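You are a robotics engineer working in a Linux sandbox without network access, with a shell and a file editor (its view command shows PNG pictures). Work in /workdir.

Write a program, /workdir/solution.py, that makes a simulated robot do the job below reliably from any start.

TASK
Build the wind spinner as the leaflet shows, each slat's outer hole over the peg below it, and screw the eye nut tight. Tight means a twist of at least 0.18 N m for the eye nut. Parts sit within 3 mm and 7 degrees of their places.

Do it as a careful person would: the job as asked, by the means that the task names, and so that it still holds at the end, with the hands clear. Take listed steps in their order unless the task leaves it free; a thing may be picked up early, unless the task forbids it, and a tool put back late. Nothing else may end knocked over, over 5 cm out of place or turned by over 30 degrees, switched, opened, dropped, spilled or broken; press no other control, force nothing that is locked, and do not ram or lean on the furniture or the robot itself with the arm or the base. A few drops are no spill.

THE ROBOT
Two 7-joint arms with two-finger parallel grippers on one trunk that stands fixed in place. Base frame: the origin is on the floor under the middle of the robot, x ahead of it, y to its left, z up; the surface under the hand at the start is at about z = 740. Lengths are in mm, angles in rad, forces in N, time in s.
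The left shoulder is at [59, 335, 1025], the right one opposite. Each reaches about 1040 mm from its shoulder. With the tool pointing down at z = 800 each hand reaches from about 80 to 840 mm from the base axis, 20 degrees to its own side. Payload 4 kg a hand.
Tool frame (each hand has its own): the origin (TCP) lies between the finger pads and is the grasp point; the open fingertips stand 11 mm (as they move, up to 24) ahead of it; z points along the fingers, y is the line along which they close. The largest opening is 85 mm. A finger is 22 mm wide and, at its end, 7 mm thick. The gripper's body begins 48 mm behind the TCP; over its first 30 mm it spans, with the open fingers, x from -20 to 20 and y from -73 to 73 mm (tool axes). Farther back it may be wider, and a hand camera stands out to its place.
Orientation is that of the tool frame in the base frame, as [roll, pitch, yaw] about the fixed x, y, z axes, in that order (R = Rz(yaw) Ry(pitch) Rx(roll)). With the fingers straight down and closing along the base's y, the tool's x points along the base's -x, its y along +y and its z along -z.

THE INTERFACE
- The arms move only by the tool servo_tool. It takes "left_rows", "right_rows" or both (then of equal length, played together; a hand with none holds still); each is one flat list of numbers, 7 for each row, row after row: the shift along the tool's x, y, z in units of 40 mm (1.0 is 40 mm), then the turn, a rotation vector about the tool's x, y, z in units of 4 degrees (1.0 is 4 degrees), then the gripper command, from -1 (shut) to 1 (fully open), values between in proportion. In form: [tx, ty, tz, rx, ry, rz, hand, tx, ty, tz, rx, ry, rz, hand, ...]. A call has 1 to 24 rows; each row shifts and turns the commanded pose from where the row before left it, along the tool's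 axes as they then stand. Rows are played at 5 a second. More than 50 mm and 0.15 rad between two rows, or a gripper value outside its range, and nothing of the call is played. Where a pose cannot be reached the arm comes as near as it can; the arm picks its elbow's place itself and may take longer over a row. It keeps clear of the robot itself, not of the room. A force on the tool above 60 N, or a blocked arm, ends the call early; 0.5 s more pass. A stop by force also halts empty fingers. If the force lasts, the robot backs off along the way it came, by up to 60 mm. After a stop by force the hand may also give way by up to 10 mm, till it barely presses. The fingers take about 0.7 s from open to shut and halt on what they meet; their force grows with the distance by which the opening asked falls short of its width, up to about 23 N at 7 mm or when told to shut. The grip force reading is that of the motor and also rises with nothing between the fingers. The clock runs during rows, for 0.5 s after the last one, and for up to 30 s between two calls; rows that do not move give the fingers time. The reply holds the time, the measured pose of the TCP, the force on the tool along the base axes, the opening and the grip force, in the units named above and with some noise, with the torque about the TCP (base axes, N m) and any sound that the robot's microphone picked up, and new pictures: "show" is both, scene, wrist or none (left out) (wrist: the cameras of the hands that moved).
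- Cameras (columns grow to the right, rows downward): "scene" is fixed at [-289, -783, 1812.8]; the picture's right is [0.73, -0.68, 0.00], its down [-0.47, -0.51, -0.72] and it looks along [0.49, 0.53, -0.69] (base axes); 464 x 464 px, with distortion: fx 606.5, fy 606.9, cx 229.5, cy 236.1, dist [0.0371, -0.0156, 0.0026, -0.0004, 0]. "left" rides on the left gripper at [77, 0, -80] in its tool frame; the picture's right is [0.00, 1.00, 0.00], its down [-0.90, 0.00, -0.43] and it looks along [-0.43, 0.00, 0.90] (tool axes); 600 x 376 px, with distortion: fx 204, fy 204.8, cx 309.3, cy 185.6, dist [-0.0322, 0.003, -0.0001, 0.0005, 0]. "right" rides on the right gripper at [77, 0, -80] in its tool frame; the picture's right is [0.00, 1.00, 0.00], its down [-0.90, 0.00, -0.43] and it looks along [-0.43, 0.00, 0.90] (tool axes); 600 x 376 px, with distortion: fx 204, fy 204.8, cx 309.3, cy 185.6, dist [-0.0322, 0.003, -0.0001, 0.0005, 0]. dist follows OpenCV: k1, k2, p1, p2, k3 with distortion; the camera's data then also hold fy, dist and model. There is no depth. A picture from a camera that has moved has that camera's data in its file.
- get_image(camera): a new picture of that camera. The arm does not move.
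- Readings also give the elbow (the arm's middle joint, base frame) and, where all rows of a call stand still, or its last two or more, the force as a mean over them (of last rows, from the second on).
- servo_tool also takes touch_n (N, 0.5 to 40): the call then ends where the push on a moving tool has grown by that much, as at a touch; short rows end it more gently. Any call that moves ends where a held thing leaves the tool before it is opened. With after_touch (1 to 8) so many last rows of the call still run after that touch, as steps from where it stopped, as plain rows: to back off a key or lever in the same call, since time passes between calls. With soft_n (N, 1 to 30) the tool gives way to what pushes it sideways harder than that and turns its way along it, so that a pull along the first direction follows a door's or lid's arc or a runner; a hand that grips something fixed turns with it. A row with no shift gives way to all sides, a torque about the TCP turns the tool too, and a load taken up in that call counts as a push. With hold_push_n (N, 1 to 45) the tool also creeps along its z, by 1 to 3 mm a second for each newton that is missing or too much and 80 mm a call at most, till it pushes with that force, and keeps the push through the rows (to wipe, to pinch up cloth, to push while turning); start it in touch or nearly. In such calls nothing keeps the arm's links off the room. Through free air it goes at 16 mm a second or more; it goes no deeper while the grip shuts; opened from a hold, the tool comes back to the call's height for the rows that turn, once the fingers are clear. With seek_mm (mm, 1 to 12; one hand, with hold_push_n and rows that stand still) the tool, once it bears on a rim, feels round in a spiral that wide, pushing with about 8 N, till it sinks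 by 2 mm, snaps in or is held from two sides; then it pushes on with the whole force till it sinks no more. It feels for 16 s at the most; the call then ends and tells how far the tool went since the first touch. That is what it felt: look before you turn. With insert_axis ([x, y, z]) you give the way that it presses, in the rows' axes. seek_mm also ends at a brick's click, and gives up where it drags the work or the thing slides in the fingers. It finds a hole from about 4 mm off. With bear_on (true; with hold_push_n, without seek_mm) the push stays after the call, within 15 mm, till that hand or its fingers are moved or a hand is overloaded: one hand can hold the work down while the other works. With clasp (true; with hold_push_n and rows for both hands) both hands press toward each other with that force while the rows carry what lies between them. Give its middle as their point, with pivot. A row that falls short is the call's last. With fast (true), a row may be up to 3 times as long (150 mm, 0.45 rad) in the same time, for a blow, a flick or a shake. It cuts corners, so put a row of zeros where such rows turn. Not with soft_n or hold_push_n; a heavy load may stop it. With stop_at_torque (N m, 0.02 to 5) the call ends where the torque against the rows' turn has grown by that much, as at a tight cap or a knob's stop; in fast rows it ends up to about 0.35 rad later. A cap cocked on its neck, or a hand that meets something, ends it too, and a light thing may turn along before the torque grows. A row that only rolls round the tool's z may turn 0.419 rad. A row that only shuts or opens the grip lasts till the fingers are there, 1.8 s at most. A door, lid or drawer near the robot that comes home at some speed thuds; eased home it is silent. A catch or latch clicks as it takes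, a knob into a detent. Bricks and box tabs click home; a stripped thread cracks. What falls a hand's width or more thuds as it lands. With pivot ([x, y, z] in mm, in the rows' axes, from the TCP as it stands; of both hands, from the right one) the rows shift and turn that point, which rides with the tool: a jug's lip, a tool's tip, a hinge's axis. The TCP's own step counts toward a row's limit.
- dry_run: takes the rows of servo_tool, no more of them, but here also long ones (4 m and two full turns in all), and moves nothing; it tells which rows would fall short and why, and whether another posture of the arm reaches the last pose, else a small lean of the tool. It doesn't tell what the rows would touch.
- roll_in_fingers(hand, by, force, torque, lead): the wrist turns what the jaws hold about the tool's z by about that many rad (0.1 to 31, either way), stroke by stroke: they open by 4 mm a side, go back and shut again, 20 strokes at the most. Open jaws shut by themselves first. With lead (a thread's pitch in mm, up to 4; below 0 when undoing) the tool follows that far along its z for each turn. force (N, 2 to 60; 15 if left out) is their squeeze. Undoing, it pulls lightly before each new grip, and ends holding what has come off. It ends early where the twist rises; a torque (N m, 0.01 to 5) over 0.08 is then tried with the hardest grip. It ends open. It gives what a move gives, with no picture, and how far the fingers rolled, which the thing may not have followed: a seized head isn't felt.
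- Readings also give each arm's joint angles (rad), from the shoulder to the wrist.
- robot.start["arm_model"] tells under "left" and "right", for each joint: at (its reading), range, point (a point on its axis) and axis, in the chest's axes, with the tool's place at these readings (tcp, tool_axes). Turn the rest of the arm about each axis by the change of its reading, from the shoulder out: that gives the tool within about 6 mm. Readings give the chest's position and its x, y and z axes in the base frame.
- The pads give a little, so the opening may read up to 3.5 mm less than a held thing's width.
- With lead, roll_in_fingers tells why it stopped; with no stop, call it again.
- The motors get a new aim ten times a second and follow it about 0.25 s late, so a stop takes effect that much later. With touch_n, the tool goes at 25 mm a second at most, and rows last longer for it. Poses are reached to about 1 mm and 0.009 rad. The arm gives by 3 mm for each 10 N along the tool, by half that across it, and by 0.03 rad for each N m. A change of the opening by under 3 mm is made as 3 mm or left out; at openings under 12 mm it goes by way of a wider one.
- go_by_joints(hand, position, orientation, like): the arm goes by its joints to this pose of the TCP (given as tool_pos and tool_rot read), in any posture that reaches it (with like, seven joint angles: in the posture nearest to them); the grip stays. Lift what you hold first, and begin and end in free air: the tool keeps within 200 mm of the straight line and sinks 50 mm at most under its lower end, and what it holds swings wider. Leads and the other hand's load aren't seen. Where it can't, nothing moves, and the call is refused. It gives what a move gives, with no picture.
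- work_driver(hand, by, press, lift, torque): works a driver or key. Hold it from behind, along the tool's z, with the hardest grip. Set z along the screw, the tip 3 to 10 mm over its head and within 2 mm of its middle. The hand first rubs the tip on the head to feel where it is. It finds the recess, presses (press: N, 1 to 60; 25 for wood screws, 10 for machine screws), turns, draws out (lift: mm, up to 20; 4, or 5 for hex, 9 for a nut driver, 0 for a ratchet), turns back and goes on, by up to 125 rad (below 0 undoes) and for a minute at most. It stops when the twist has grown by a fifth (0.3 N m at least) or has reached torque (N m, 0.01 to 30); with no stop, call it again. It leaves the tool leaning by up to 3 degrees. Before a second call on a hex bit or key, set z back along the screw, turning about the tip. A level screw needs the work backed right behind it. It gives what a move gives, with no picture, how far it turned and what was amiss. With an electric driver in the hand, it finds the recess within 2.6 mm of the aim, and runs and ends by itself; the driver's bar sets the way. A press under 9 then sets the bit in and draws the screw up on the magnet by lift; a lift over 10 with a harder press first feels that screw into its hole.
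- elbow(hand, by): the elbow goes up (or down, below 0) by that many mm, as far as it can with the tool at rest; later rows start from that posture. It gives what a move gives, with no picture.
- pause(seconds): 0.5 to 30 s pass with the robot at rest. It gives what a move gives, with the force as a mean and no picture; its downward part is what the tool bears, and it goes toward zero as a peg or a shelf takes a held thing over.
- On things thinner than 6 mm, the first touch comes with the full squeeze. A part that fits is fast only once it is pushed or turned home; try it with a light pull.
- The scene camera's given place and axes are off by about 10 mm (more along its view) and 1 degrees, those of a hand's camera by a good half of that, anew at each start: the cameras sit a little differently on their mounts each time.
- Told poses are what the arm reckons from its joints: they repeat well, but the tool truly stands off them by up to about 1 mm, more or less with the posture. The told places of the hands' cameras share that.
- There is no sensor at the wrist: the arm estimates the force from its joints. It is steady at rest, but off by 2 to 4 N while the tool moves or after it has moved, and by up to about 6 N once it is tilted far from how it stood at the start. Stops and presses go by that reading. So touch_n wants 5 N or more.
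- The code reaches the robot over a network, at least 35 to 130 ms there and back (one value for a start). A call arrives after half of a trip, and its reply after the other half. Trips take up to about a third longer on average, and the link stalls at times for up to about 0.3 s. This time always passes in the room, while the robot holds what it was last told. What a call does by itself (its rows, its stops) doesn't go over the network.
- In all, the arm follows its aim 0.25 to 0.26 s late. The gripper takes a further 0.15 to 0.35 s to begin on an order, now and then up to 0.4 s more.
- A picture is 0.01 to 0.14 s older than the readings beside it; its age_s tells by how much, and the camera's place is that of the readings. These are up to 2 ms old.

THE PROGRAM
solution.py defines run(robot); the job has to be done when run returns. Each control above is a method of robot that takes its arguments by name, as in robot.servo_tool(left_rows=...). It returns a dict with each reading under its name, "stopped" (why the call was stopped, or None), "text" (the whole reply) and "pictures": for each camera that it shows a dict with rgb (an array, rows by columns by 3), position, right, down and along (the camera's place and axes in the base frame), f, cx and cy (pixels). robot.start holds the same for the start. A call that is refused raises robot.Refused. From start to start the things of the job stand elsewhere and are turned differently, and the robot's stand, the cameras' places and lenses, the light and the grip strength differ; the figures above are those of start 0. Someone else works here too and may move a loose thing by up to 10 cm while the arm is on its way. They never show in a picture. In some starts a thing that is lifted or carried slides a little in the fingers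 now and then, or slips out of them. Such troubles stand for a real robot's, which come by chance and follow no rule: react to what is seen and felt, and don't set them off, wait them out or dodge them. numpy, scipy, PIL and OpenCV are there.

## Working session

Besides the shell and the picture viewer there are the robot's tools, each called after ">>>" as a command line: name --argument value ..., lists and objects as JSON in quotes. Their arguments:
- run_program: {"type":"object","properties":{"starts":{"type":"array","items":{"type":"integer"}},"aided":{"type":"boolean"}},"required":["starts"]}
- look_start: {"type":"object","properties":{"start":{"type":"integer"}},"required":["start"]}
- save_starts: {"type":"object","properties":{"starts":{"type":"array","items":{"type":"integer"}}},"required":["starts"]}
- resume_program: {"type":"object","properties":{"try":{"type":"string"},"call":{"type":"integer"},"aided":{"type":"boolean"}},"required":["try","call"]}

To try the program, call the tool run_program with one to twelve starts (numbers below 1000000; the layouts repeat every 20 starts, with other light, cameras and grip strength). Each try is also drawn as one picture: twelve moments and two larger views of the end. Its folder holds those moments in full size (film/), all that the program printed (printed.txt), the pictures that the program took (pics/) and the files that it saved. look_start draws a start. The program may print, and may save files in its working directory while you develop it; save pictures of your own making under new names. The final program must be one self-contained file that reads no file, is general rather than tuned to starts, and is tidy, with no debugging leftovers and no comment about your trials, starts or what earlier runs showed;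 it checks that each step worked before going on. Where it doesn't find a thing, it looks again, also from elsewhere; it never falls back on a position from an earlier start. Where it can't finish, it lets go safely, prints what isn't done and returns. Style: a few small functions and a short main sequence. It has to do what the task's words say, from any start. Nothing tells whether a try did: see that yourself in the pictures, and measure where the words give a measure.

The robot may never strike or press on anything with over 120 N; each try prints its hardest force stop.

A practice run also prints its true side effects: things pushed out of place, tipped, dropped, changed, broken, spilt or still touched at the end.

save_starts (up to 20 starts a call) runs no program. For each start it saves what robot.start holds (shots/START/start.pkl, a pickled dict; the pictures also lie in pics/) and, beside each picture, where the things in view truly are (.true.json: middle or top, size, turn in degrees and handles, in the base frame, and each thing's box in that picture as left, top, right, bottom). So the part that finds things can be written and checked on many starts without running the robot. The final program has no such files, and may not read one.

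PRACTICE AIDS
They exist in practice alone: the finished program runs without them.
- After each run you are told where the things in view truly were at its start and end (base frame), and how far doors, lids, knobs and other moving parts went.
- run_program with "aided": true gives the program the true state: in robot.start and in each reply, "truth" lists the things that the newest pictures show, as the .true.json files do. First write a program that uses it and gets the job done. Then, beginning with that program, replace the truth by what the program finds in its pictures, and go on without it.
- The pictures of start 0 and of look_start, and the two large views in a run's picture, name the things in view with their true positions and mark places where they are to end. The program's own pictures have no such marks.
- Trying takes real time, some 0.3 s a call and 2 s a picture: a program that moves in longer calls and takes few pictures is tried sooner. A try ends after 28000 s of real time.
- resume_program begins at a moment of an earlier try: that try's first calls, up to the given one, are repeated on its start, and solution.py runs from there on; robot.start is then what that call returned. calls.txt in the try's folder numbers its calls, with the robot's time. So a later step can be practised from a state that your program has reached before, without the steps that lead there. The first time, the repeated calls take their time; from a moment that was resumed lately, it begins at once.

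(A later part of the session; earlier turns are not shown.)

```bash
cd /workdir; cat src/c_vision.py src/d_hand.py
```

```text
# ---------------------------------------------------------------- pictures and model fitting

class View:
    """A picture of a hand's camera."""

    def __init__(self, picture, hand):
        self.hand, self.tool = hand, hand.pose
        self.cover = [(self.tool @ T, half + 1) for T, half in [*finger_boxes(float(hand.read('opening'))), PALM]]
        axes = Rotation.from_matrix(np.c_[picture['right'], picture['down'], picture['along']])
        self.told = pose(picture['position'], axes.as_matrix())
        self.lens = np.array([[picture['f'], 0, picture['cx']], [0, picture['fy'], picture['cy']], [0, 0, 1]])
        self.dist = np.array(picture['dist'], float)
        self.rgb = picture['rgb'].astype(np.float32)
        hand.grey = self.board_colour()
        self.rgb /= np.float32(hand.grey)
        self.hsv = cv2.cvtColor(cv2.GaussianBlur(self.rgb, (0, 0), 0.6), cv2.COLOR_RGB2HSV)
        self.masks = {}

    def board_colour(self):
        """How the grey board comes out in this picture."""
        points = self.hand.ground[self.shows(self.hand.ground)]
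        colours = self.sample(self.rgb, points).clip(1) if len(points) else np.zeros((0, 3))
        grey = self.hand.grey
        for within in (0.35, 0.15, 0.08):
            near = np.ptp(np.log(colours / grey), axis=1) < within
            grey = np.median(colours[near], 0) if near.sum() > 40 else grey
        return grey

    @property
    def camera(self):
        return self.told @ self.hand.mount

    @property
    def eye(self):
        return self.camera[:3, 3]

    def mask(self, name):
        """How much each pixel looks like the named part, 0 to 1."""
        if name not in self.masks:
            hue, within, least, most, darkest, brightest = COLOURS[name]
            h, s, v = cv2.split(self.hsv)
            margins = [(within - abs(wrap(h - hue))) / 5, (s - least) / 0.16, (most - s) / 0.16,
                       (v - darkest) / 0.1, (brightest - v) / 0.3]
            mask = np.prod([np.clip(margin + 0.5, 0, 1) for margin in margins], 0)
            self.masks[name] = np.maximum(mask, self.mask('glint')) if name == 'nut' else mask
        return self.masks[name]

    def pixels(self, points):
        local = apply(inv(self.camera), points)
        flat = np.clip(local[..., :2] / np.maximum(local[..., 2:], 1), -2, 2)
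        x, y = flat[..., 0], flat[..., 1]
        (k1, k2, p1, p2, k3), r = self.dist, x * x + y * y
        bulge = 1 + r * (k1 + r * (k2 + r * k3))
        bent = np.stack([x * bulge + 2 * p1 * x * y + p2 * (r + 2 * x * x),
                         y * bulge + 2 * p2 * x * y + p1 * (r + 2 * y * y)], -1)
        return bent * self.lens[[0, 1], [0, 1]] + self.lens[:2, 2]

    def shows(self, points, covers=()):
        at = self.pixels(points)
        inside = ((at > 4) & (at < np.array(self.rgb.shape[1::-1]) - 5)).all(1)
        return inside & ~hidden(points, self.eye, [*self.cover, *covers])

    def weights(self, points, covers=()):
        """How well the points show: best from near and from straight above."""
        sight = self.eye - points
        return self.shows(points, covers) * (300 * sight[:, 2] / (sight ** 2).sum(1)) ** 2

    def sample(self, image, points):
        return read_pixels(image, self.pixels(points))


def read_pixels(image, at):
    grid = np.float32(at if at.ndim == 3 else at[None])
    values = cv2.remap(image, grid, None, cv2.INTER_CUBIC, borderMode=cv2.BORDER_REPLICATE)
    return values if at.ndim == 3 else values[0]


def find_edges(image, at, across, reach):
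    """Distance in pixels along 'across' to the nearest strong edge, NaN where there is none.

    In a mask the edge must lead from inside to outside; in a colour picture any change counts.
    """
    steps = np.arange(-reach - 1.5, reach + 1.6, 0.5)
    line = at[:, None] + steps[:, None] * across[:, None]
    profile = sum(read_pixels(image, line + a * across[:, None, ::-1] * [1, -1]) for a in (-0.8, 0, 0.8)) / 3
    change = profile[:, :-3] - profile[:, 3:]
    change, least = (norm(change, axis=2), 0.09) if image.ndim == 3 else (change, 0.12)
    steps = (steps[4:-1] + steps[1:-4]) / 2
    before, here, after = change[:, :-2], change[:, 1:-1], change[:, 2:]
    peaks = here * (here >= after) * (here > before) * (here > least)
    best = np.arange(len(at)), np.argmax(peaks * np.exp(-0.5 * (steps / reach) ** 2), 1)
    bend = np.minimum(before[best] - 2 * here[best] + after[best], -1e-6)
    return np.where(peaks[best] > 0, steps[best[1]] + 0.25 * (before[best] - after[best]) / bend, np.nan)


def measure(part, view, reach, covers=()):
    """Edge samples of the part in the view: their places, pixels per mm of shift, and misses in pixels.

    A wide search follows the outline of the part's colour, a narrow one all of its edges.
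    """
    edges = part.edges(apply(inv(part.T), view.eye))
    by_colour = reach > 3 and part.name in (*ORDER, 'nut')
    edges = edges[edges[:, 9 if by_colour else 10] > 0]
    points = apply(part.T, edges[:, :3])
    shown = view.shows(points, covers)
    if shown.sum() < 10 or norm(points[0] - view.eye) > 620:
        return np.zeros((0, 3)), np.zeros((0, 3)), np.zeros(0)
    edges, points = edges[shown], points[shown]
    at = view.pixels(points)
    slope = np.stack([view.pixels(points + 0.1 * e) - at for e in np.eye(3)], -1) * 10
    along, out = (np.einsum('nij,nj->ni', slope, edges[:, k:k + 3] @ part.T[:3, :3].T) for k in (3, 6))
    across = unit(along[:, ::-1] * [1, -1])
    across *= np.where((across * out).sum(1) < 0, -1, 1)[:, None]
    miss = find_edges(view.mask(part.name) if by_colour else view.rgb, at, across, reach)
    return points, np.einsum('ni,nij->nj', across, slope), miss


FREE, FLAT = (20, 20, 20, 20, 20, 20), (20, 20, 0.01, 0.01, 0.01, 20)
COARSE, FINE = (12, 9, 6, 4, 4), (3, 2.5, 2, 1.5, 1.5)


def fit(parts, views, reaches, slack=FREE, axes=np.eye(3), covers=(), calibrate=False):
    """Moves the parts (and the cameras on their mounts) till the edges in the views agree with them.

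    slack says how far (mm, degrees) a part may stray from its present pose along and about the axes.
    """
    hands = list({view.hand.name: view.hand for view in views}.values()) if calibrate else []
    things, frame = len(parts) + len(hands), np.kron(np.eye(2), axes)
    stiff = [frame @ np.diag((np.array(s) * np.repeat([1, np.pi / 180], 3)) ** -2.0) @ frame.T
             for s in [slack] * len(parts) + [(6, 6, 6, 0.8, 0.8, 0.8)] * len(hands)]
    prior = np.einsum('ab,aij->aibj', np.eye(things), stiff).reshape(6 * things, -1)
    homes = [part.T for part in parts]
    for reach in reaches:
        slopes, misses = [np.zeros((0, 6 * things))], [np.zeros(0)]
        for (k, part), view in itertools.product(enumerate(parts), views):
            points, slope, miss = measure(part, view, reach, covers)
            rows = np.zeros((len(points), things, 6))
            rows[:, k] = np.c_[slope, np.cross(points - part.T[:3, 3], slope)]
            if calibrate:
                own = np.kron(np.eye(2), view.told[:3, :3])
                rows[:, len(parts) + hands.index(view.hand)] = -np.c_[slope, np.cross(points - view.eye, slope)] @ own
            slopes.append(rows[np.isfinite(miss)].reshape(-1, 6 * things))
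            misses.append(miss[np.isfinite(miss)])
        strayed = np.concatenate([offset(home, part.T) for home, part in zip(homes, parts)]
                                 + [offset(np.eye(4), hand.mount) for hand in hands])
        step = robust_step(np.vstack(slopes), np.concatenate(misses), prior, strayed, reach).reshape(-1, 6)
        for part, change in zip(parts, step):
            part.T = moved(part.T, change)
        for hand, change in zip(hands, step[len(parts):]):
            hand.mount = moved(hand.mount, change)


def robust_step(slopes, misses, prior, strayed, reach):
    """A least squares step that pays little heed to stray edges."""
    step = np.zeros(len(prior))
    for spread in reach * np.array([0.8, 0.5, 0.3, 0.25]):
        weighted = slopes.T / (1 + ((misses - slopes @ step) / spread) ** 2) / (0.5 * reach) ** 2
        step = np.linalg.solve(weighted @ slopes + prior, weighted @ misses - prior @ strayed)
    return step


def agreement(part, views, covers=()):
    """The share of the part's edges that the views show just where its pose puts them."""
    miss = np.concatenate([[]] + [measure(part, view, 2, covers)[2] for view in views])
    return float((abs(miss) < 0.8).mean()) if len(miss) else 0.0


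def votes(name, points, views, covers=(), doubt=0.05):
    """How far the views agree that the points have the named colour, 0 to 1."""
    weights = [view.weights(points, covers) for view in views]
    return sum(w * view.sample(view.mask(name), points) for w, view in zip(weights, views)) / (sum(weights) + doubt)


def best_views(place, views, count=6):
    return sorted(views, key=lambda view: -view.weights(place[None])[0])[:count]


# ---------------------------------------------------------------- arms and hands

class Mishap(Exception):
    """A step did not work out. It is worth another try after a fresh look."""


class Halt(Exception):
    """The job cannot go on."""


class Arm:
    """The arm's geometry, to choose postures with a high elbow and room in every joint."""
    SWIVELS = np.array([0, 20, -20, 40, -40, 55, -55])      # of the elbow, from its highest place
    MARGINS = np.array([0.3, 0.1, 0.3, 0.08, 0.3, 0.12, 0.3])

    def __init__(self, start, name):
        model = start['arm_model'][name]
        self.at, self.range, self.axis = (np.array(model[key]) for key in ('at', 'range', 'axis'))
        self.range[3, 0] += 0.3     # keeps the elbow bent
        self.point = np.array(model['point']) + start['chest position']
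        self.tool = pose(np.add(model['tcp'], start['chest position']), np.transpose(model['tool_axes']))
        chain = np.vstack([self.point[1::2], self.tool[:3, 3]])
        self.links = norm(np.diff(chain, axis=0), axis=1)
        self.shoulder = np.r_[self.point[0, :2], chain[0, 2]]
        self.sense = np.sign(self.axis[2] @ (chain[1] - chain[0]))
        self.zero = self.at - self.twists(*self.axis[1:], self.tool[:3, 0])

    def twists(self, *axes):
        """The angle about each joint's axis from the axis before it to the one after it."""
        axes = unit(np.stack(np.broadcast_arrays([1, 0, 0], self.axis[0], *axes), -2))
        before, own, after = axes[..., :-2, :], axes[..., 1:-1, :], axes[..., 2:, :]
        return np.arctan2((np.cross(before, after) * own).sum(-1), (before * after).sum(-1))

    def place(self, joints):
        T = np.eye(4)
        for point, axis, angle in zip(self.point, self.axis, joints - self.at):
            T = T @ pose(point, rotation(axis * angle)) @ pose(-point)
        return T @ self.tool

    def posture(self, *poses):
        """The first pose's joint angles in the posture that suits all poses best, and the room that it leaves.

        The room is 1 where it is ample, 0 at the joints' margins, and -1 at their limits or out of reach.
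        """
        (upper, fore, hand), T = self.links, np.array(poses)
        span = T[:, :3, 3] - hand * T[:, :3, 2] - self.shoulder
        far = norm(span, axis=1, keepdims=True)
        way, ahead = span / far, (upper ** 2 - fore ** 2 + far ** 2) / (2 * far)
        if abs(ahead).max() >= upper:
            return None, -1
        above, swivel = unit([0, 0, 1] - way[:, 2:] * way), np.radians(self.SWIVELS)[:, None, None]
        aside = np.cos(swivel) * above + np.sin(swivel) * np.cross(way, above)
        elbow = ahead * way + np.sqrt(upper ** 2 - ahead ** 2) * aside
        u, f, t = unit(elbow), unit(span - elbow), T[:, :3, 2]
        first = np.cross([0, 0, 1], u) * np.sign((u * way)[..., :2].sum(-1, keepdims=True))
        s = self.sense
        joints = self.zero + self.twists(first, s * u, np.cross(u, f), s * f, np.cross(f, t), s * t, T[:, :3, 0])
        joints = (joints + np.pi) % (2 * np.pi) - np.pi
        room = np.minimum(joints - self.range[:, 0], self.range[:, 1] - joints) / self.MARGINS - 1
        room = room.min((1, 2)).clip(max=1)
        choice = np.argmax(room - abs(self.SWIVELS) / 100)
        return joints[choice, 0], room[choice]

    def room(self, *poses):
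        return self.posture(*poses)[1]

    def winding(self, joints):
        """How far the wrist stands turned from the middle of its range, the way that tightens a nut."""
        return np.degrees(self.sense * joints[6])


class Hand:
    """One arm with its gripper and camera."""

    def __init__(self, robot, name):
        self.robot, self.name, self.arm = robot, name, Arm(robot.start, name)
        self.side = 1 if name == 'left' else -1
        self.reading = robot.start
        self.aim = self.pose            # the commanded pose, from which the next rows count
        self.gap = 85                   # the commanded opening
        self.mount = np.eye(4)          # where the camera truly sits, seen from where it is told to sit
        self.grey = np.array([95., 95, 95])     # how the board looks to the camera
        self.ground = grid(range(300, 580, 8), range(-330, 330, 8), TABLE_Z + 15)      # points on the board
        self.load = None                # the part in the fingers
        self.grip = self.width = None   # its pose in the tool frame, and its width between the fingers
        self.way_back = []              # to where it was picked up

    def read(self, what):
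        return np.array(self.reading[f'{self.name}_{what}'])

    @property
    def pose(self):
        return pose(self.read('tool_pos'), Rotation.from_euler('xyz', self.read('tool_rot')).as_matrix())

    def boxes(self, T):
        """The hand and what it holds, with the tool at the pose."""
        return hand_boxes(T, float(self.read('opening'))) + (self.load.at(T @ self.grip).boxes() if self.load else [])

    def rows(self, path, stride=45, swing=8):
        """Rows that lead from the commanded pose through the poses of the path."""
        rows, last = [], self.aim
        for goal in path:
            step = offset(last, goal)
            count = int(np.ceil(max(norm(step[:3]) / stride, np.degrees(norm(step[3:])) / swing, 1e-3)))
            for _ in range(count):
                local = step.reshape(2, 3) @ last[:3, :3] / count
                rows.append([*local[0] / 40, *np.degrees(local[1]) / 4, self.gap / 42.5 - 1])
                last = moved(last, step / count)
        return rows

    def play(self, rows, show='none', **options):
        for first in range(0, len(rows), 24):
            flat = [float(x) for row in rows[first:first + 24] for x in row]
            self.reading = self.robot.servo_tool(**{f'{self.name}_rows': flat}, **options,
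                                                 show=show if first + 24 >= len(rows) else 'none')
            if self.reading['stopped']:
                return False
        return True

    def go(self, *path, stride=45, swing=8, **options):
        """Moves along straight lines. Tells whether the hand arrived."""
        return self.arrive(path[-1], self.play(self.rows(path, stride, swing), **options))

    def arrive(self, goal, ran):
        miss = offset(self.pose, goal)
        self.aim = goal if ran and norm(miss[:3]) < 8 else self.pose
        return ran and norm(miss[:3]) < 4 and norm(miss[3:]) < 0.03

    def fly(self, goal, obstacles, then=()):
        """Goes by the joints, as high as the obstacles need, into a posture that suits the poses that follow."""
        for height in min(self.aim[2, 3], goal[2, 3]) + np.arange(0, 300, 25):
            first, last = (raised(T, max(height - T[2, 3], 0)) for T in (self.aim, goal))
            joints = self.arm.posture(last, goal, *then)[0]
            if joints is None:
                break
            way = [self.arm.place(q) for q in np.linspace(self.read('joint angles'), joints, 14)]
            way = [raised(T, up) for T, up in zip(way, np.linspace(first[2, 3] - self.aim[2, 3], 0, 14))]
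            if clearance([solid for T in way for solid in self.boxes(T)], obstacles) > 20:
                if first[2, 3] > self.aim[2, 3] + 1:
                    self.go(first)
                legs = np.linspace(self.read('joint angles'), joints, 4)[1:3]
                if (self.swing_to(last, joints)
                        or all(self.swing_to(self.arm.place(q), q) for q in legs) and self.swing_to(last, joints)):
                    return height <= goal[2, 3] or self.go(goal)
        return False

    def swing_to(self, T, joints):
        angles = Rotation.from_matrix(T[:3, :3]).as_euler('xyz')
        try:
            self.reading = self.robot.go_by_joints(hand=self.name, position=T[:3, 3].tolist(),
                                                   orientation=angles.tolist(), like=joints.tolist())
        except self.robot.Refused:
            return False
        return self.arrive(T, not self.reading['stopped'])

    def must_go(self, *path):
        """Moves through free air, and makes up for what the last touch has shifted the commanded pose."""
        self.go(*path)
        if not self.reading['stopped'] and 1.5 < norm(offset(self.pose, path[-1]) * [1, 1, 1, 80, 80, 80]) < 8:
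            self.aim = self.pose
            self.go(path[-1])
        miss = offset(self.pose, path[-1])
        if norm(miss[:3]) > 4 or norm(miss[3:]) > 0.03:
            raise Mishap(f'the {self.name} hand was stopped on its way')

    def feel(self, goal, force, stride=3):
        """Moves on till the hand meets something, then eases off. Tells how far from the goal it got stuck."""
        self.go(goal, stride=stride, touch_n=force)
        short = norm(offset(self.pose, goal)[:3])
        if norm(offset(self.pose, self.aim)[:3]) > 1.5:
            self.go(self.pose)
        return short

    def set_gap(self, gap):
        self.gap = min(gap, 85)
        self.go(self.aim)
        return float(self.read('opening'))

    def take(self, part, grasp):
        """Feels its way over the part and grips it."""
        at = part.T @ grasp.pose
        self.must_go(at @ shift(z=-30))
        if self.feel(at, 9, stride=5) > 5:
            raise Mishap(f'the fingers do not get round the {part.name} part')
        self.grab(part, grasp)

    def grab(self, part, grasp):
        if not -4.5 < self.set_gap(0) - grasp.width < 3.5:
            self.release(grasp.width + 10)
            raise Mishap(f'the fingers did not close on the {part.name} part')
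        self.load, self.grip, self.width = part, inv(self.pose) @ part.T, grasp.width
        self.grip[1, 3] = inv(grasp.pose)[1, 3]

    def release(self, gap):
        self.load, self.way_back = None, []
        self.set_gap(gap)

    def holds(self):
        if self.load and self.read('opening') < self.width - 5:
            self.load = None
        return bool(self.load)

    def look(self):
        """Takes a picture, and from it measures how the load sits in the fingers."""
        self.go(self.aim, show='wrist')
        view = View(self.reading['pictures'][self.name], self)
        if self.load:
            held = find_held(self.load.at(view.tool @ self.grip), view)
            if not (held and self.holds()):
                raise Mishap('the part has slipped in the fingers')
            self.grip = inv(view.tool) @ held.T
            view.cover += grown(held.boxes(), 1)
        return view
```

```bash
cd /workdir; cat src/e_find.py src/f_bench.py
```

```text
# ---------------------------------------------------------------- finding the parts

class TopView:
    """What a set of views shows on a level plane."""
    CELL = 4
    XS, YS = np.arange(120, 840, CELL), np.arange(-720, 720, CELL)

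    def __init__(self, views, z, covers=()):
        self.views, self.covers, self.points = views, covers, grid(self.XS, self.YS, z)
        self.shape = len(self.XS), len(self.YS)
        self.pixels = [view.pixels(self.points).reshape(*self.shape, 2) for view in views]
        weights = np.array([view.weights(self.points, covers).reshape(self.shape) for view in views])
        self.weights = weights / (weights.sum(0) + 0.05)
        self.allowed = np.ones(self.shape, bool)

    def within(self, boxes, margin):
        inside = np.zeros(len(self.points), bool)
        for T, half in boxes:
            inside |= (abs((self.points - T[:3, 3]) @ T[:3, :3]) < half + [margin, margin, 30]).all(1)
        return inside.reshape(self.shape)

    def patches(self, name, length, width, headings, least, count=1):
        """The poses of the best patches of that colour: rectangles, or discs if square. They score 1 at most."""
        seen = sum(w * read_pixels(view.mask(name), at) for w, view, at in zip(self.weights, self.views, self.pixels))
        reach = int(np.hypot(length, width) / 2 + 14) // self.CELL
        cells = grid(*[np.arange(-reach, reach + 1) * self.CELL] * 2, 0)
        scores = []
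        for angle in headings:
            x, y, _ = abs(apply(turn('z', -angle), cells)).T
            out = np.hypot(x, y) - width / 2 if length == width else np.maximum(x - length / 2, y - width / 2)
            inside, around = out < 0, (out > 3) & (out < 12)
            kernel = (inside / inside.sum() - around / around.sum()).reshape(2 * reach + 1, -1)
            scores.append((cv2.filter2D(seen * self.allowed, -1, kernel) * self.allowed).ravel())
        angles, scores, found = np.array(headings)[np.argmax(scores, 0)], np.max(scores, 0), []
        while len(found) < count and scores.max() > least:
            cell = scores.argmax()
            found.append(pose(self.points[cell]) @ turn('z', angles[cell]))
            scores[norm(self.points - self.points[cell], axis=1) < max(length / 4, 25) / (1 + (count > 5))] = 0
        return found


def best_fit(guesses, views, covers, reaches=COARSE + FINE, slack=FREE, enough=0.85):
    """Fits one guess after the other, and returns the part that agrees best with the views."""
    best, most = None, 0.45
    for part in guesses:
        near = best_views(part.T[:3, 3], views)
        fit([part], near, reaches, slack, covers=covers)
        score = agreement(part, near, covers)
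        if score > most:
            best, most = part, score
        if score > enough:
            break
    return best


def has_colour(part, views, covers):
    """Whether the part's colour shows just inside its outline."""
    seen = []
    for view in best_views(part.T[:3, 3], views):
        edges = part.edges(apply(inv(part.T), view.eye))
        points = apply(part.T, (edges[:, :3] - 2 * edges[:, 6:9])[edges[:, 9] > 0])
        seen += [*view.sample(view.mask(part.name), points)[view.shows(points, covers)]]
    return bool(seen) and np.mean(seen) > 0.4


def find_held(part, view):
    """Measures a part between the pads, along which it may have slid or swung, though seldom far."""
    best, most = None, 0.4
    for x, z, angle, reaches in [(0, 0, 0, FINE), (0, 0, 0, COARSE + FINE), *SLIDES]:
        guess = part.at(view.tool @ shift(x, 0, z) @ turn('y', angle) @ inv(view.tool) @ part.T)
        fit([guess], [view], reaches, (3, 0.5, 3, 1, 5, 1), view.tool[:3, :3])
        score = agreement(guess, [view]) - norm(offset(part.T, guess.T)[:3]) / 50
        if score > most:
            best, most = guess, score + 0.03
        if score > 0.7:
            break
    return best


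SLIDES = [(x, z, angle, COARSE[2:] + FINE) for x, z, angle in
          [(5, 0, 0), (-5, 0, 0), (0, 5, 0), (0, -5, 0), (0, 0, 8), (0, 0, -8), (10, 0, 0), (-10, 0, 0)]]


def orient(slat, views):
    """Turns the slat's model end for end or face for face, to where the views show the peg and the outer hole."""
    slat.views = views

    def evidence(T):
        total = 0.3 * (tilt(T) < 8) + 0.2 * (tilt(T) < 90)      # a slat seldom lies with its peg down, and never flat
        for view in views:
            eye = apply(inv(T), view.eye)
            face = THICK if eye[2] > THICK / 2 else 0
            spots = apply(T, [[ARM, 0, face], [ARM / 2, 0, face], *(slat.peg + grid((0, 8, -8), 0, 5))])
            weights = view.weights(spots, slat.at(T).boxes()[:1])
            hole, paint, peg, *beside = view.sample(view.rgb, spots).clip(0.01)
            total += weights[0] * abs(unit(eye)[2]) ** 2 * (0.8 - hole.max() / paint.max())
            stands_out = min(*norm(beside - peg, axis=1) / norm(beside, axis=1) / 0.25, 1)
            total += weights[2] * (stands_out * (0.5 + view.sample(view.mask('peg'), spots)[2]) - 0.4)
        return total
    flips = [np.eye(4)] + [shift(z=THICK / 2) @ turn(axis, 180) @ shift(z=-THICK / 2) for axis in 'xyz']
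    slat.T = max((slat.T @ flip for flip in flips), key=evidence)


def slat_guesses(name, top, count):
    patches = top.patches(name, LENGTH[name], WIDTH, range(0, 180, 6), 0.25, count)
    return [Slat(name, T @ shift(z=-THICK / 2)) for T in patches]


def find_slat(name, top):
    rolls = [shift(z=THICK / 2 - sink) @ turn('x', roll) @ shift(z=-THICK / 2)
             for roll, sink in ((0, 0), (0, 15), (35, 10), (-35, 10), (90, 0))]
    guesses = (guess.at(guess.T @ roll) for guess in slat_guesses(name, top, 3) for roll in rolls)
    slat = best_fit(guesses, top.views, top.covers)
    if slat:
        orient(slat, best_views(slat.T[:3, 3], top.views))
    return slat


def find_bead(name, top):
    ways = [np.eye(4), shift(z=-15)] + [turn('zx', angle, 90) @ shift(y=6) for angle in range(0, 180, 30)]
    guesses = (Bead(name, T @ way @ shift(z=-BEAD_HIGH / 2))
               for T in top.patches(name, 30, 30, [0], 0.2, 3) for way in ways)
    return best_fit(guesses, top.views, top.covers, COARSE[2:] + FINE, enough=0.65)


def find_nut(name, top):
    guesses = (nut_near(T[:3, 3], top) for T in top.patches(name, 28, 28, [0], 0.12, 3))
    return best_fit(guesses, top.views, top.covers, (), enough=0.55)


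def nut_near(place, top):
    """Tries the nut's shape in all the ways it can lie against the votes in the space around the place."""
    views, steps = best_views(place, top.views), np.arange(-45, 46, 3)
    space = grid(steps, steps, steps)
    filled = votes('nut', place + space, views, top.covers).reshape([len(steps)] * 3)
    solid, shifts = space[Nut.contains(space / 2)] / 2, space[(abs(space) <= 15).all(1)]
    guesses = []
    for angle, lean in itertools.product(range(0, 360, 20), (0, 107, 132)):
        lying = turn('zx', angle, lean) @ shift(z=-18)
        cells = np.round((apply(lying, solid[::23])[None] + shifts[:, None] + 45) / 3).astype(int).clip(0, 30)
        scores = filled[tuple(np.moveaxis(cells, 2, 0))].mean(1)
        guesses.append(Nut('nut', pose(place + shifts[scores.argmax()]) @ lying))

    def overlap(nut):
        total = 0
        for view in views:
            at = np.unique(view.pixels(apply(nut.T, solid)).round() @ [1, 1j])
            total += (read_pixels(view.mask('nut'), np.c_[at.real, at.imag]) - 0.35).sum() * norm(view.eye - place)
        return total
    guesses = sorted(guesses, key=overlap)[-5:]
    for nut in guesses:
        fit([nut], views, COARSE[2:] + FINE, covers=top.covers)
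    return max(guesses, key=overlap)


def find_foot(views, board):
    top = TopView(views, board.T[2, 3] + 19)
    top.allowed = top.within(board.boxes(), 0)
    guesses = (Foot('foot', raised(T, -19)) for T in top.patches('foot', 80, 80, [0], 0.1, 30))
    foot = best_fit(guesses, views, (), COARSE[2:] + FINE, FLAT, enough=0.72)
    if foot:
        views = best_views(foot.T[:3, 3], views)
        around = edge_arc([0, 0, FOOT_HIGH + PEG_HIGH - 2], ARM, 120)[:, :3]
        seen = np.maximum(votes('peg', apply(foot.T, around), views) - 0.2, 0)
        foot.T = foot.T @ turn('z', heading(seen @ around))
        fit([foot], views, FINE, FLAT)
        return foot if seen.any() else None


def find_board(views):
    """Finds the board, and on the way learns from the slats how the cameras sit on their mounts."""
    top = TopView(views, TABLE_Z + BOARD_SIZE[2] + 9)
    slats = []
    for name in ORDER[:-1]:
        top.allowed = ~top.within(boxes_of(slats), 5)
        slats += slat_guesses(name, top, 1)
    fit(slats, views, COARSE + FINE, calibrate=True)
    slats = [slat for slat in slats if agreement(slat, views) > 0.6]
    if len(slats) < 5:
        return None
    for slat in slats:
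        orient(slat, best_views(slat.T[:3, 3], views))
    fit(slats, views, FINE[2:], calibrate=True)
    top = TopView(views, np.median([slat.T[2, 3] for slat in slats]))
    for T in top.patches('board', *BOARD_SIZE[:2], np.arange(-105, -74, 1.5), 0.1):
        board = Board('board', T)
        fit([board], views, COARSE[2:] + FINE, FLAT, covers=grown(boxes_of(slats), 4))
        return board


def lay_flat(part, views, heights, covers):
    """Sets the model flat on one of the surfaces if the views agree with that as well."""
    for z in heights:
        if tilt(part.T) < 12 and abs(part.T[2, 3] - z) < 4:
            flat = part.at(raised(level(part.T), z - part.T[2, 3]))
            fit([flat], views, FINE, FLAT, covers=covers)
            if agreement(flat, views, covers) > agreement(part, views, covers) - 0.15:
                part.T = flat.T


# ---------------------------------------------------------------- the bench

# place, yaw, lean and roll of the left hand for a look around; the right hand mirrors them
LOOKS = [(330, 250, 1000, 0, -25, 0), (400, 200, 1060, 10, -5, 20), (430, 260, 1000, 60, -25, -15),
         (430, 330, 995, 110, -10, -15), (470, 250, 1000, 175, -25, 0), (380, 220, 995, 215, 5, 15),
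         (400, 120, 1000, 260, -20, 0)]
VANTAGES = [(0, 0), (20, 130), (30, -130)]      # shifts of those looks, to look again from elsewhere


class Bench:
    """The hands, and what is known of the things before them."""

    def __init__(self, robot):
        self.hands = [Hand(robot, name) for name in ('left', 'right')]
        self.board = self.foot = self.rod = None
        self.loose, self.stack = [], []     # the parts still to go on the rod, and those that sit right on it
        self.failed = []                    # tool poses at which a grasp has failed
        self.tried = []                     # the ways in which the next part has been taken up

    def other(self, hand):
        return self.hands[hand is self.hands[0]]

    def needed(self):
        return [*ORDER, 'nut'][len(self.stack):]

    def spinner(self):
        return [self.foot, self.rod, *self.stack]

    def leaflet(self):
        """It leans back from behind the board."""
        if not self.board:
            return box((650, -400, 0), (1000, 400, 1010))
        back = self.board.T @ shift(0, BOARD_SIZE[1] / 2 + 3, -BOARD_SIZE[2]) @ turn('x', -27)
        return box((-232, 0, 0), (232, 120, 302), back)

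    def covers(self):
        return [*self.board.boxes(), self.leaflet(), *boxes_of(self.spinner())]

    def obstacles(self, part):
        """All that a hand must miss on its way to the part."""
        table = box((0, -1000, 0), (1100, 1000, self.board.T[2, 3] - BOARD_SIZE[2]))
        others = boxes_of(other for other in self.loose if other is not part)
        return [table, *grown(self.board.boxes(), [2, 2, 0]), *self.covers()[1:], *grown(others, [1.5, 1.5, 0.5])]

    def planned(self):
        """The parts still needed, each where it belongs. A slat's outer hole goes over the peg below it."""
        T, parts = self.foot.T @ shift(z=FOOT_HIGH), []
        for k, name in enumerate([*ORDER, 'nut']):
            if k < len(self.stack):
                T = pose(T[:3, 3], self.stack[k].T[:3, :3])
            else:
                parts.append(new_part(name, pose([*self.rod.T[:2, 3], T[2, 3]], T[:3, :3])))
            T = T @ shift(z=BEAD_HIGH if name == 'bead' else THICK) @ turn('z', PEG_TURN)
        return parts

    def on_rod(self, T):
        return norm(T[:2, 3] - self.rod.T[:2, 3]) < 6

    def over_rod(self, T, gap):
        return raised(T, self.foot.T[2, 3] + ROD_HIGH + gap - T[2, 3])

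    def travel(self, hand, goal, *then):
        """Takes the hand to the pose, high over everything on the table."""
        airspace = [box((0, -1000, 0), (1100, 1000, TABLE_Z + BOARD_SIZE[2] + ROD_HIGH + 3)), self.leaflet()]
        other = self.other(hand)
        return hand.fly(goal, airspace + other.boxes(other.aim), then)

    def park(self, hand):
        rest = shift(380, hand.side * 520, 1060) @ tool(hand.side * 120)
        if norm(offset(hand.aim, rest)[:3]) > 10 and not self.travel(hand, rest):
            raise Mishap(f'the {hand.name} hand cannot get out of the way')

    def look_around(self, dx, dy):
        views = []
        for hand in self.hands:
            self.park(self.other(hand))
            hand.gap, s = 85, hand.side
            for x, y, z, yaw, lean, roll in LOOKS:
                if self.travel(hand, shift(x + dx, s * (y + dy), z) @ tool(s * yaw, lean) @ turn('x', s * roll)):
                    views.append(hand.look())
        return views

    def survey(self):
        """Finds everything anew, and looks from further places while something is missing or seen only from afar."""
        views = []
        for vantage in VANTAGES:
            views += self.look_around(*vantage)
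            found = self.find_all(views)
            clear = [part for part in self.loose if sum(view.weights(part.T[None, :3, 3]) for view in views) > 1]
            if found and len(clear) == len(self.needed()):
                return
        if not found or self.needed()[0] not in [part.name for part in self.loose]:
            raise Halt(f'the spinner or the {self.needed()[0]} part is nowhere to be seen')

    def find_all(self, views):
        self.board, self.loose = self.board or find_board(views), []
        seen = self.foot and self.inspect(views)
        if not (self.board and self.find_spinner(views)):
            return False
        if self.tried and not seen:
            self.inspect(views)
        for hand in self.hands:
            hand.ground = apply(self.board.T, grid(range(-390, 391, 8), range(-150, 151, 8), 0))
        missing = self.needed()[len(self.loose):]
        for height in range(9, FOOT_HIGH + 20 + THICK * len(self.stack), 22):
            top = missing and TopView(views, self.board.T[2, 3] + height, self.covers())
            missing = [name for name in missing if not self.find_part(name, top)]
        return True

    def find_part(self, name, top):
        top.allowed = ~top.within(boxes_of(self.loose), 5)
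        part = {'bead': find_bead, 'nut': find_nut}.get(name, find_slat)(name, top)
        if not part or clearance(part.boxes(), boxes_of(self.stack + self.loose + [self.foot])) < -6:
            return False
        z = self.board.T[2, 3]
        lay_flat(part, best_views(part.T[:3, 3], top.views), (z, z - BOARD_SIZE[2]), top.covers)
        self.loose.append(part)
        return True

    def see_on_rod(self, views):
        """The next part, if the views show it on the rod."""
        seat, covers = self.planned()[0], self.covers()
        ways = [(0, 0)] + [(PEG_HIGH / 2, angle) for angle in sorted(range(-84, 90, 12), key=abs)]
        guesses = (seat.at(raised(seat.T, z) @ turn('z', angle)) for z, angle in ways)
        part = best_fit(guesses, views, covers, COARSE[2:] + FINE, (2, 2, 5, 2, 2, 10), enough=0.7)
        if part and self.on_rod(part.T) and part.T[2, 3] > seat.T[2, 3] - 4 and has_colour(part, views, covers):
            return part

    def inspect(self, views):
        """Looks for the next part on the rod. It joins the stack if it sits right; a nut counts as loose yet."""
        seat, part = self.planned()[0].T, self.see_on_rod(views)
        if not part:
            return False
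        askew = part.T[2, 3] > seat[2, 3] + 3 or abs(heading((inv(seat) @ part.T)[:, 0])) > 5
        if part.name == 'nut' or part.name in LENGTH and askew:
            self.loose.append(part)
        else:
            part.T = pose(seat[:3, 3], level(part.T)[:3, :3])
            self.stack.append(part)
            self.tried.clear()
        return True

    def find_spinner(self, views):
        """Finds the foot, or the spinner by its top slat."""
        perched = boxes_of(part for part in self.loose if self.on_rod(part.T))
        if not (self.stack or perched):
            foot = find_foot(views, self.board)
            if foot:
                self.foot, self.rod = foot, Rod('rod', foot.T)
            return bool(foot)
        if self.follow(views, perched):
            return True
        for old in self.stack[:len(ORDER) - 1][-1:]:
            new = find_slat(old.name, TopView(views, old.T[2, 3] + 9))
            if new and abs(new.T[2, 3] - old.T[2, 3]) < 4 and tilt(new.T) < 12:
                self.move_spinner(old.T, new.T)
                return self.follow(views)

    def move_spinner(self, old, new):
        motion = raised(level(new), old[2, 3] - new[2, 3]) @ inv(level(old))
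        for part in self.spinner():
            part.T = motion @ part.T

    def follow(self, views, covers=()):
        """Measures the spinner's top part and the rod's end. Tells whether they are about where they were."""
        old = self.stack[-1] if self.stack else self.foot
        views, new = best_views(old.T[:3, 3], views), old.at(old.T)
        covers = [*covers, *self.rod.boxes()]
        fit([new], views, COARSE[2:] + FINE, (5, 5, 1, 0.02, 0.02, 5), covers=covers)
        if agreement(new, views, covers) < 0.5:
            return False
        self.move_spinner(old.T, new.T)
        self.rod.T = raised(new.T, self.foot.T[2, 3] - new.T[2, 3])
        covers = covers[:-1] + boxes_of(self.stack)
        fit([self.rod], views, (5, 4) + FINE, (1, 1, 0.01, 0.01, 0.01, 0.01), covers=covers)
        return True
```

```bash
cd /workdir; cat src/g_plan.py src/i_main.py
```

```text
# ---------------------------------------------------------------- planning

CRUISE, HOVER = 990, 70     # a hand comes in at this height, and looks at a part from this far back

Access = collections.namedtuple('Access', 'rating hand grasp T opening entry lift')


def alike(A, B):
    """Whether two tool poses bring the fingertips to the same spots."""
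    return norm(apply(A, [0, 0, 24]) - apply(B, [0, 0, 24])) < 8 and abs(A[:3, 1] @ B[:3, 1]) > 0.9


def access(bench, hand, part, T, grasp, later=()):
    """How the hand gets to the part at pose T and away with it, also if the later boxes stand. None if it cannot."""
    at = T @ grasp.pose
    if at[2, 2] > -0.55 or at[1, 3] * hand.side < -250 or sum(alike(at, other) for other in bench.failed) > 1:
        return None
    hover = at @ shift(z=-HOVER)
    entry = raised(hover, max(CRUISE - hover[2, 3], 0))
    entry = entry if hand.arm.room(entry) > -0.5 else pointing_down(entry)
    lift = bench.over_rod(T, 25) @ grasp.pose if bench.on_rod(T) else raised(at, 40)
    room = hand.arm.room(at, lift, *between(hover, entry, 3))
    if room < -0.5:
        return None
    way_out = between(at, lift, 7) + between(lift, entry, 7)
    tall = [*bench.rod.boxes(), *boxes_of(bench.stack), *later]
    if not bench.on_rod(T) and clearance(boxes_of(part.at(P @ inv(grasp.pose)) for P in way_out), tall) < 3:
        return None
    carrying = [solid for P in way_out for solid in hand_boxes(P, grasp.width)]
    for spare in (8, 5, 3):
        opening = min(grasp.width + 2 * spare, 85)
        boxes = [solid for P in between(at, hover, 4) + between(hover, entry, 5) for solid in hand_boxes(P, opening)]
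        if clearance(boxes + carrying, [*bench.obstacles(part), *later]) > 0.3:
            air = min(clearance(boxes, [bench.leaflet(), *tall]), 20)
            rating = room + (opening - grasp.width) / 8 + air / 20 + at[1, 3] * hand.side / 500 - at[2, 2]
            return Access(rating, hand, grasp, T, opening, entry, lift)


def best(options):
    return max(filter(None, options), key=lambda option: option.rating, default=None)


def seat_access(bench, hand, part, grasp, later=()):
    """The best way to the part's place on the rod. The bead may take any heading, the nut one to turn on from."""
    seat = next(planned.T for planned in bench.planned() if planned.name == part.name)
    ways = filter(None, (access(bench, hand, part, raised(seat, 1.5) @ turn('z', angle), grasp, later)
                         for angle in range(0, 360, 360 if part.name in LENGTH else 45)))
    return best(way for way in ways if part.name != 'nut' or hand.arm.winding(hand.arm.posture(way.lift)[0]) < -45)


def direct_picks(bench, part, T, later=()):
    """The ways to take the part at pose T so that it can go on the rod. Those tried in vain rate lower."""
    for hand, grasp in itertools.product(bench.hands, part.proper_grasps()):
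        pick = access(bench, hand, part, T, grasp, later)
        seat = pick and seat_access(bench, hand, part, grasp, grown(bench.rod.boxes(), 3))
        if seat:
            tries = sum(way.hand is hand and np.allclose(way.grasp.pose, grasp.pose) for way in bench.tried)
            yield pick._replace(rating=pick.rating + seat.rating - tries ** 2 / 2)


def from_above(grasp):
    return grasp.pose[2, 2] < -0.8


def any_pick(bench, part, later=()):
    """The best way to take the part so that it can be laid down upright, by this hand or the other, or None."""
    picks = [access(bench, hand, part, part.T, grasp, later) for hand in bench.hands for grasp in part.other_grasps()]
    picks = [pick._replace(rating=pick.rating + 3 * from_above(pick.grasp) + grip_rating(part, pick.grasp))
             for pick in filter(None, picks)]
    for pick in sorted(picks, key=lambda pick: -pick.rating):
        if from_above(pick.grasp) or meeting(bench, pick.hand, part, pick.grasp):
            return pick


def grip_rating(part, grasp):
    """Grasps are the surer the nearer the fingertips come to the part's middle."""
    middle = np.mean([T[:3, 3] for T, _ in part.at(np.eye(4)).boxes()[:1]], 0)
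    x, _, z = apply(inv(grasp.pose), middle)
    return min(tip_reach(grasp.width) - z, 4) / 4 - abs(x) / 40


def meeting(bench, giver, part, grasp):
    """Where the hands can meet in the air, and the taker's grasp from above: (the part's pose, grasp), or None."""
    taker, options = bench.other(giver), []
    A = grasp.pose
    given = [solid for P in between(A, A @ shift(z=-HOVER), 4) for solid in hand_boxes(P, grasp.width + 16)]
    for other in filter(from_above, part.other_grasps()):
        B = other.pose
        if not -0.75 < A[:3, 2] @ B[:3, 2] < 0.5 or other.width == 6:
            continue
        taken = [solid for P in between(B, B @ shift(z=-HOVER), 4) for solid in hand_boxes(P, other.width + 16)]
        gap = clearance(given, taken)
        if gap < 3:
            continue
        up, across = -unit(A[:3, 2] + B[:3, 2]), unit(B[:3, 2] - A[:3, 2]) * giver.side
        frame = pose((A + B)[:3, 3] / 2, np.c_[np.cross(across, up), across, up])
        for pitch, y in itertools.product((0, 25, -25), (100, -100)):
            T = shift(470, y, CRUISE + 40) @ turn('y', pitch) @ inv(frame)
            room = min(hand.arm.room(T @ P, T @ P @ shift(z=-HOVER - 40)) for hand, P in ((giver, A), (taker, B)))
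            if room > -0.3:
                rating = room + min(gap, 8) / 4 + grip_rating(part, other) - other.pose[2, 2]
                options.append((rating + abs(y - bench.rod.T[1, 3]) / 500, len(options), T, other))
    return max(options)[2:] if options else None


def free_places(bench, hand):
    """Ways to lay the load down upright where it can be taken properly, however high the spinner has grown."""
    part, grasp = hand.load, Grasp(inv(hand.grip), hand.width)
    later = grown(boxes_of(bench.planned()[:-1]), 6)
    others = [*boxes_of(other for other in bench.loose if other is not part), *bench.foot.boxes(), bench.leaflet()]
    places = []
    for (x, y, _), angle in itertools.product(grid(range(-360, 361, 40), range(-120, 121, 40), 0), range(0, 360, 45)):
        T = bench.board.T @ shift(x, y) @ turn('z', angle)
        ends = [(x, y) + sign * part.length / 2 * turn('z', angle)[:2, 0] for sign in (1, -1)]
        if (np.abs(ends) < np.array(BOARD_SIZE[:2]) / 2 - 20).all():
            far = norm(T[:2, 3] - (450, hand.side * 220))
            places.append((min(clearance(part.at(T).boxes(), others), 35) - far / 15, len(places), T))
    for _, _, T in sorted(places, reverse=True):
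        way = clearance(part.at(T).boxes(), others) > 12 and access(bench, hand, part, raised(T, 3), grasp, later)
        if way and way.rating > 3 and any(direct_picks(bench, part, T, later)):
            yield way._replace(T=T)


# ---------------------------------------------------------------- the job

def in_the_way(bench, part):
    """Whether no hand could get at the part any more once the next slat is on."""
    later = grown(boxes_of(bench.stack + bench.planned()[:1]), 6)
    near = norm(part.T[:2, 3] - bench.rod.T[:2, 3]) < 260
    return near and not any(direct_picks(bench, part, part.T, later)) and not any_pick(bench, part, later)


def next_step(bench):
    name = bench.needed()[0]
    parts = [part for part in bench.loose if part.name == name]
    if not parts:
        raise Mishap(f'the {name} part has not been seen yet')
    part = min(parts, key=lambda part: norm((part.T - bench.rod.T)[:2, 3]))
    if name == 'nut' and bench.on_rod(part.T):
        return screw_tight(bench, part)
    for other in bench.loose:
        if other is not part and in_the_way(bench, other) and any_pick(bench, other):
            return rearrange(bench, other)
    way = best(direct_picks(bench, part, part.T))
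    if not way:
        rearrange(bench, part)
    elif pick(bench, part, way):
        bench.tried.append(way)
        put_on_rod(bench, way.hand)


def free_hands(bench):
    """Draws the hands back from what they were at, and lays down what they still hold."""
    for hand in bench.hands:
        if hand.holds() and bench.on_rod(hand.pose @ hand.grip):
            above = bench.over_rod(hand.pose @ hand.grip, 25)
            if hand.load.name == 'nut' and height_over(hand, above) < -25:
                hand.release(46)
            else:
                hand.feel(above @ inv(hand.grip), 15, stride=45)
        if not hand.load:
            hand.go(hand.aim @ shift(z=-HOVER))
    for hand in bench.hands:
        if hand.load:
            lay_down(bench, hand)
        elif hand.gap == 0 and hand.read('opening') > 3:
            put_aside(bench, hand)


def build(bench):
    """Works step by step; after a mishap it empties the hands and looks at everything again."""
    mishaps = []        # how high the stack stood at each
    while mishaps.count(len(bench.stack)) < 10:
        try:
            if mishaps:
                free_hands(bench)
            bench.survey()
            for _ in range(4 * len(bench.needed())):
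                next_step(bench)
                if not bench.needed():
                    return
            raise Mishap('the work does not get on')
        except Mishap as mishap:
            print(f'Trying again: {mishap}.')
            mishaps.append(len(bench.stack))
    with contextlib.suppress(Mishap):
        free_hands(bench)
    raise Halt('too much went wrong')


def run(robot):
    bench = Bench(robot)
    try:
        build(bench)
        print('The wind spinner is built and its eye nut is tight.')
    except Halt as halt:
        print(f'Stopped: {halt}. Not done: {", ".join(bench.needed())}.')
    for hand in bench.hands:
        with contextlib.suppress(Mishap):
            bench.park(hand)
```

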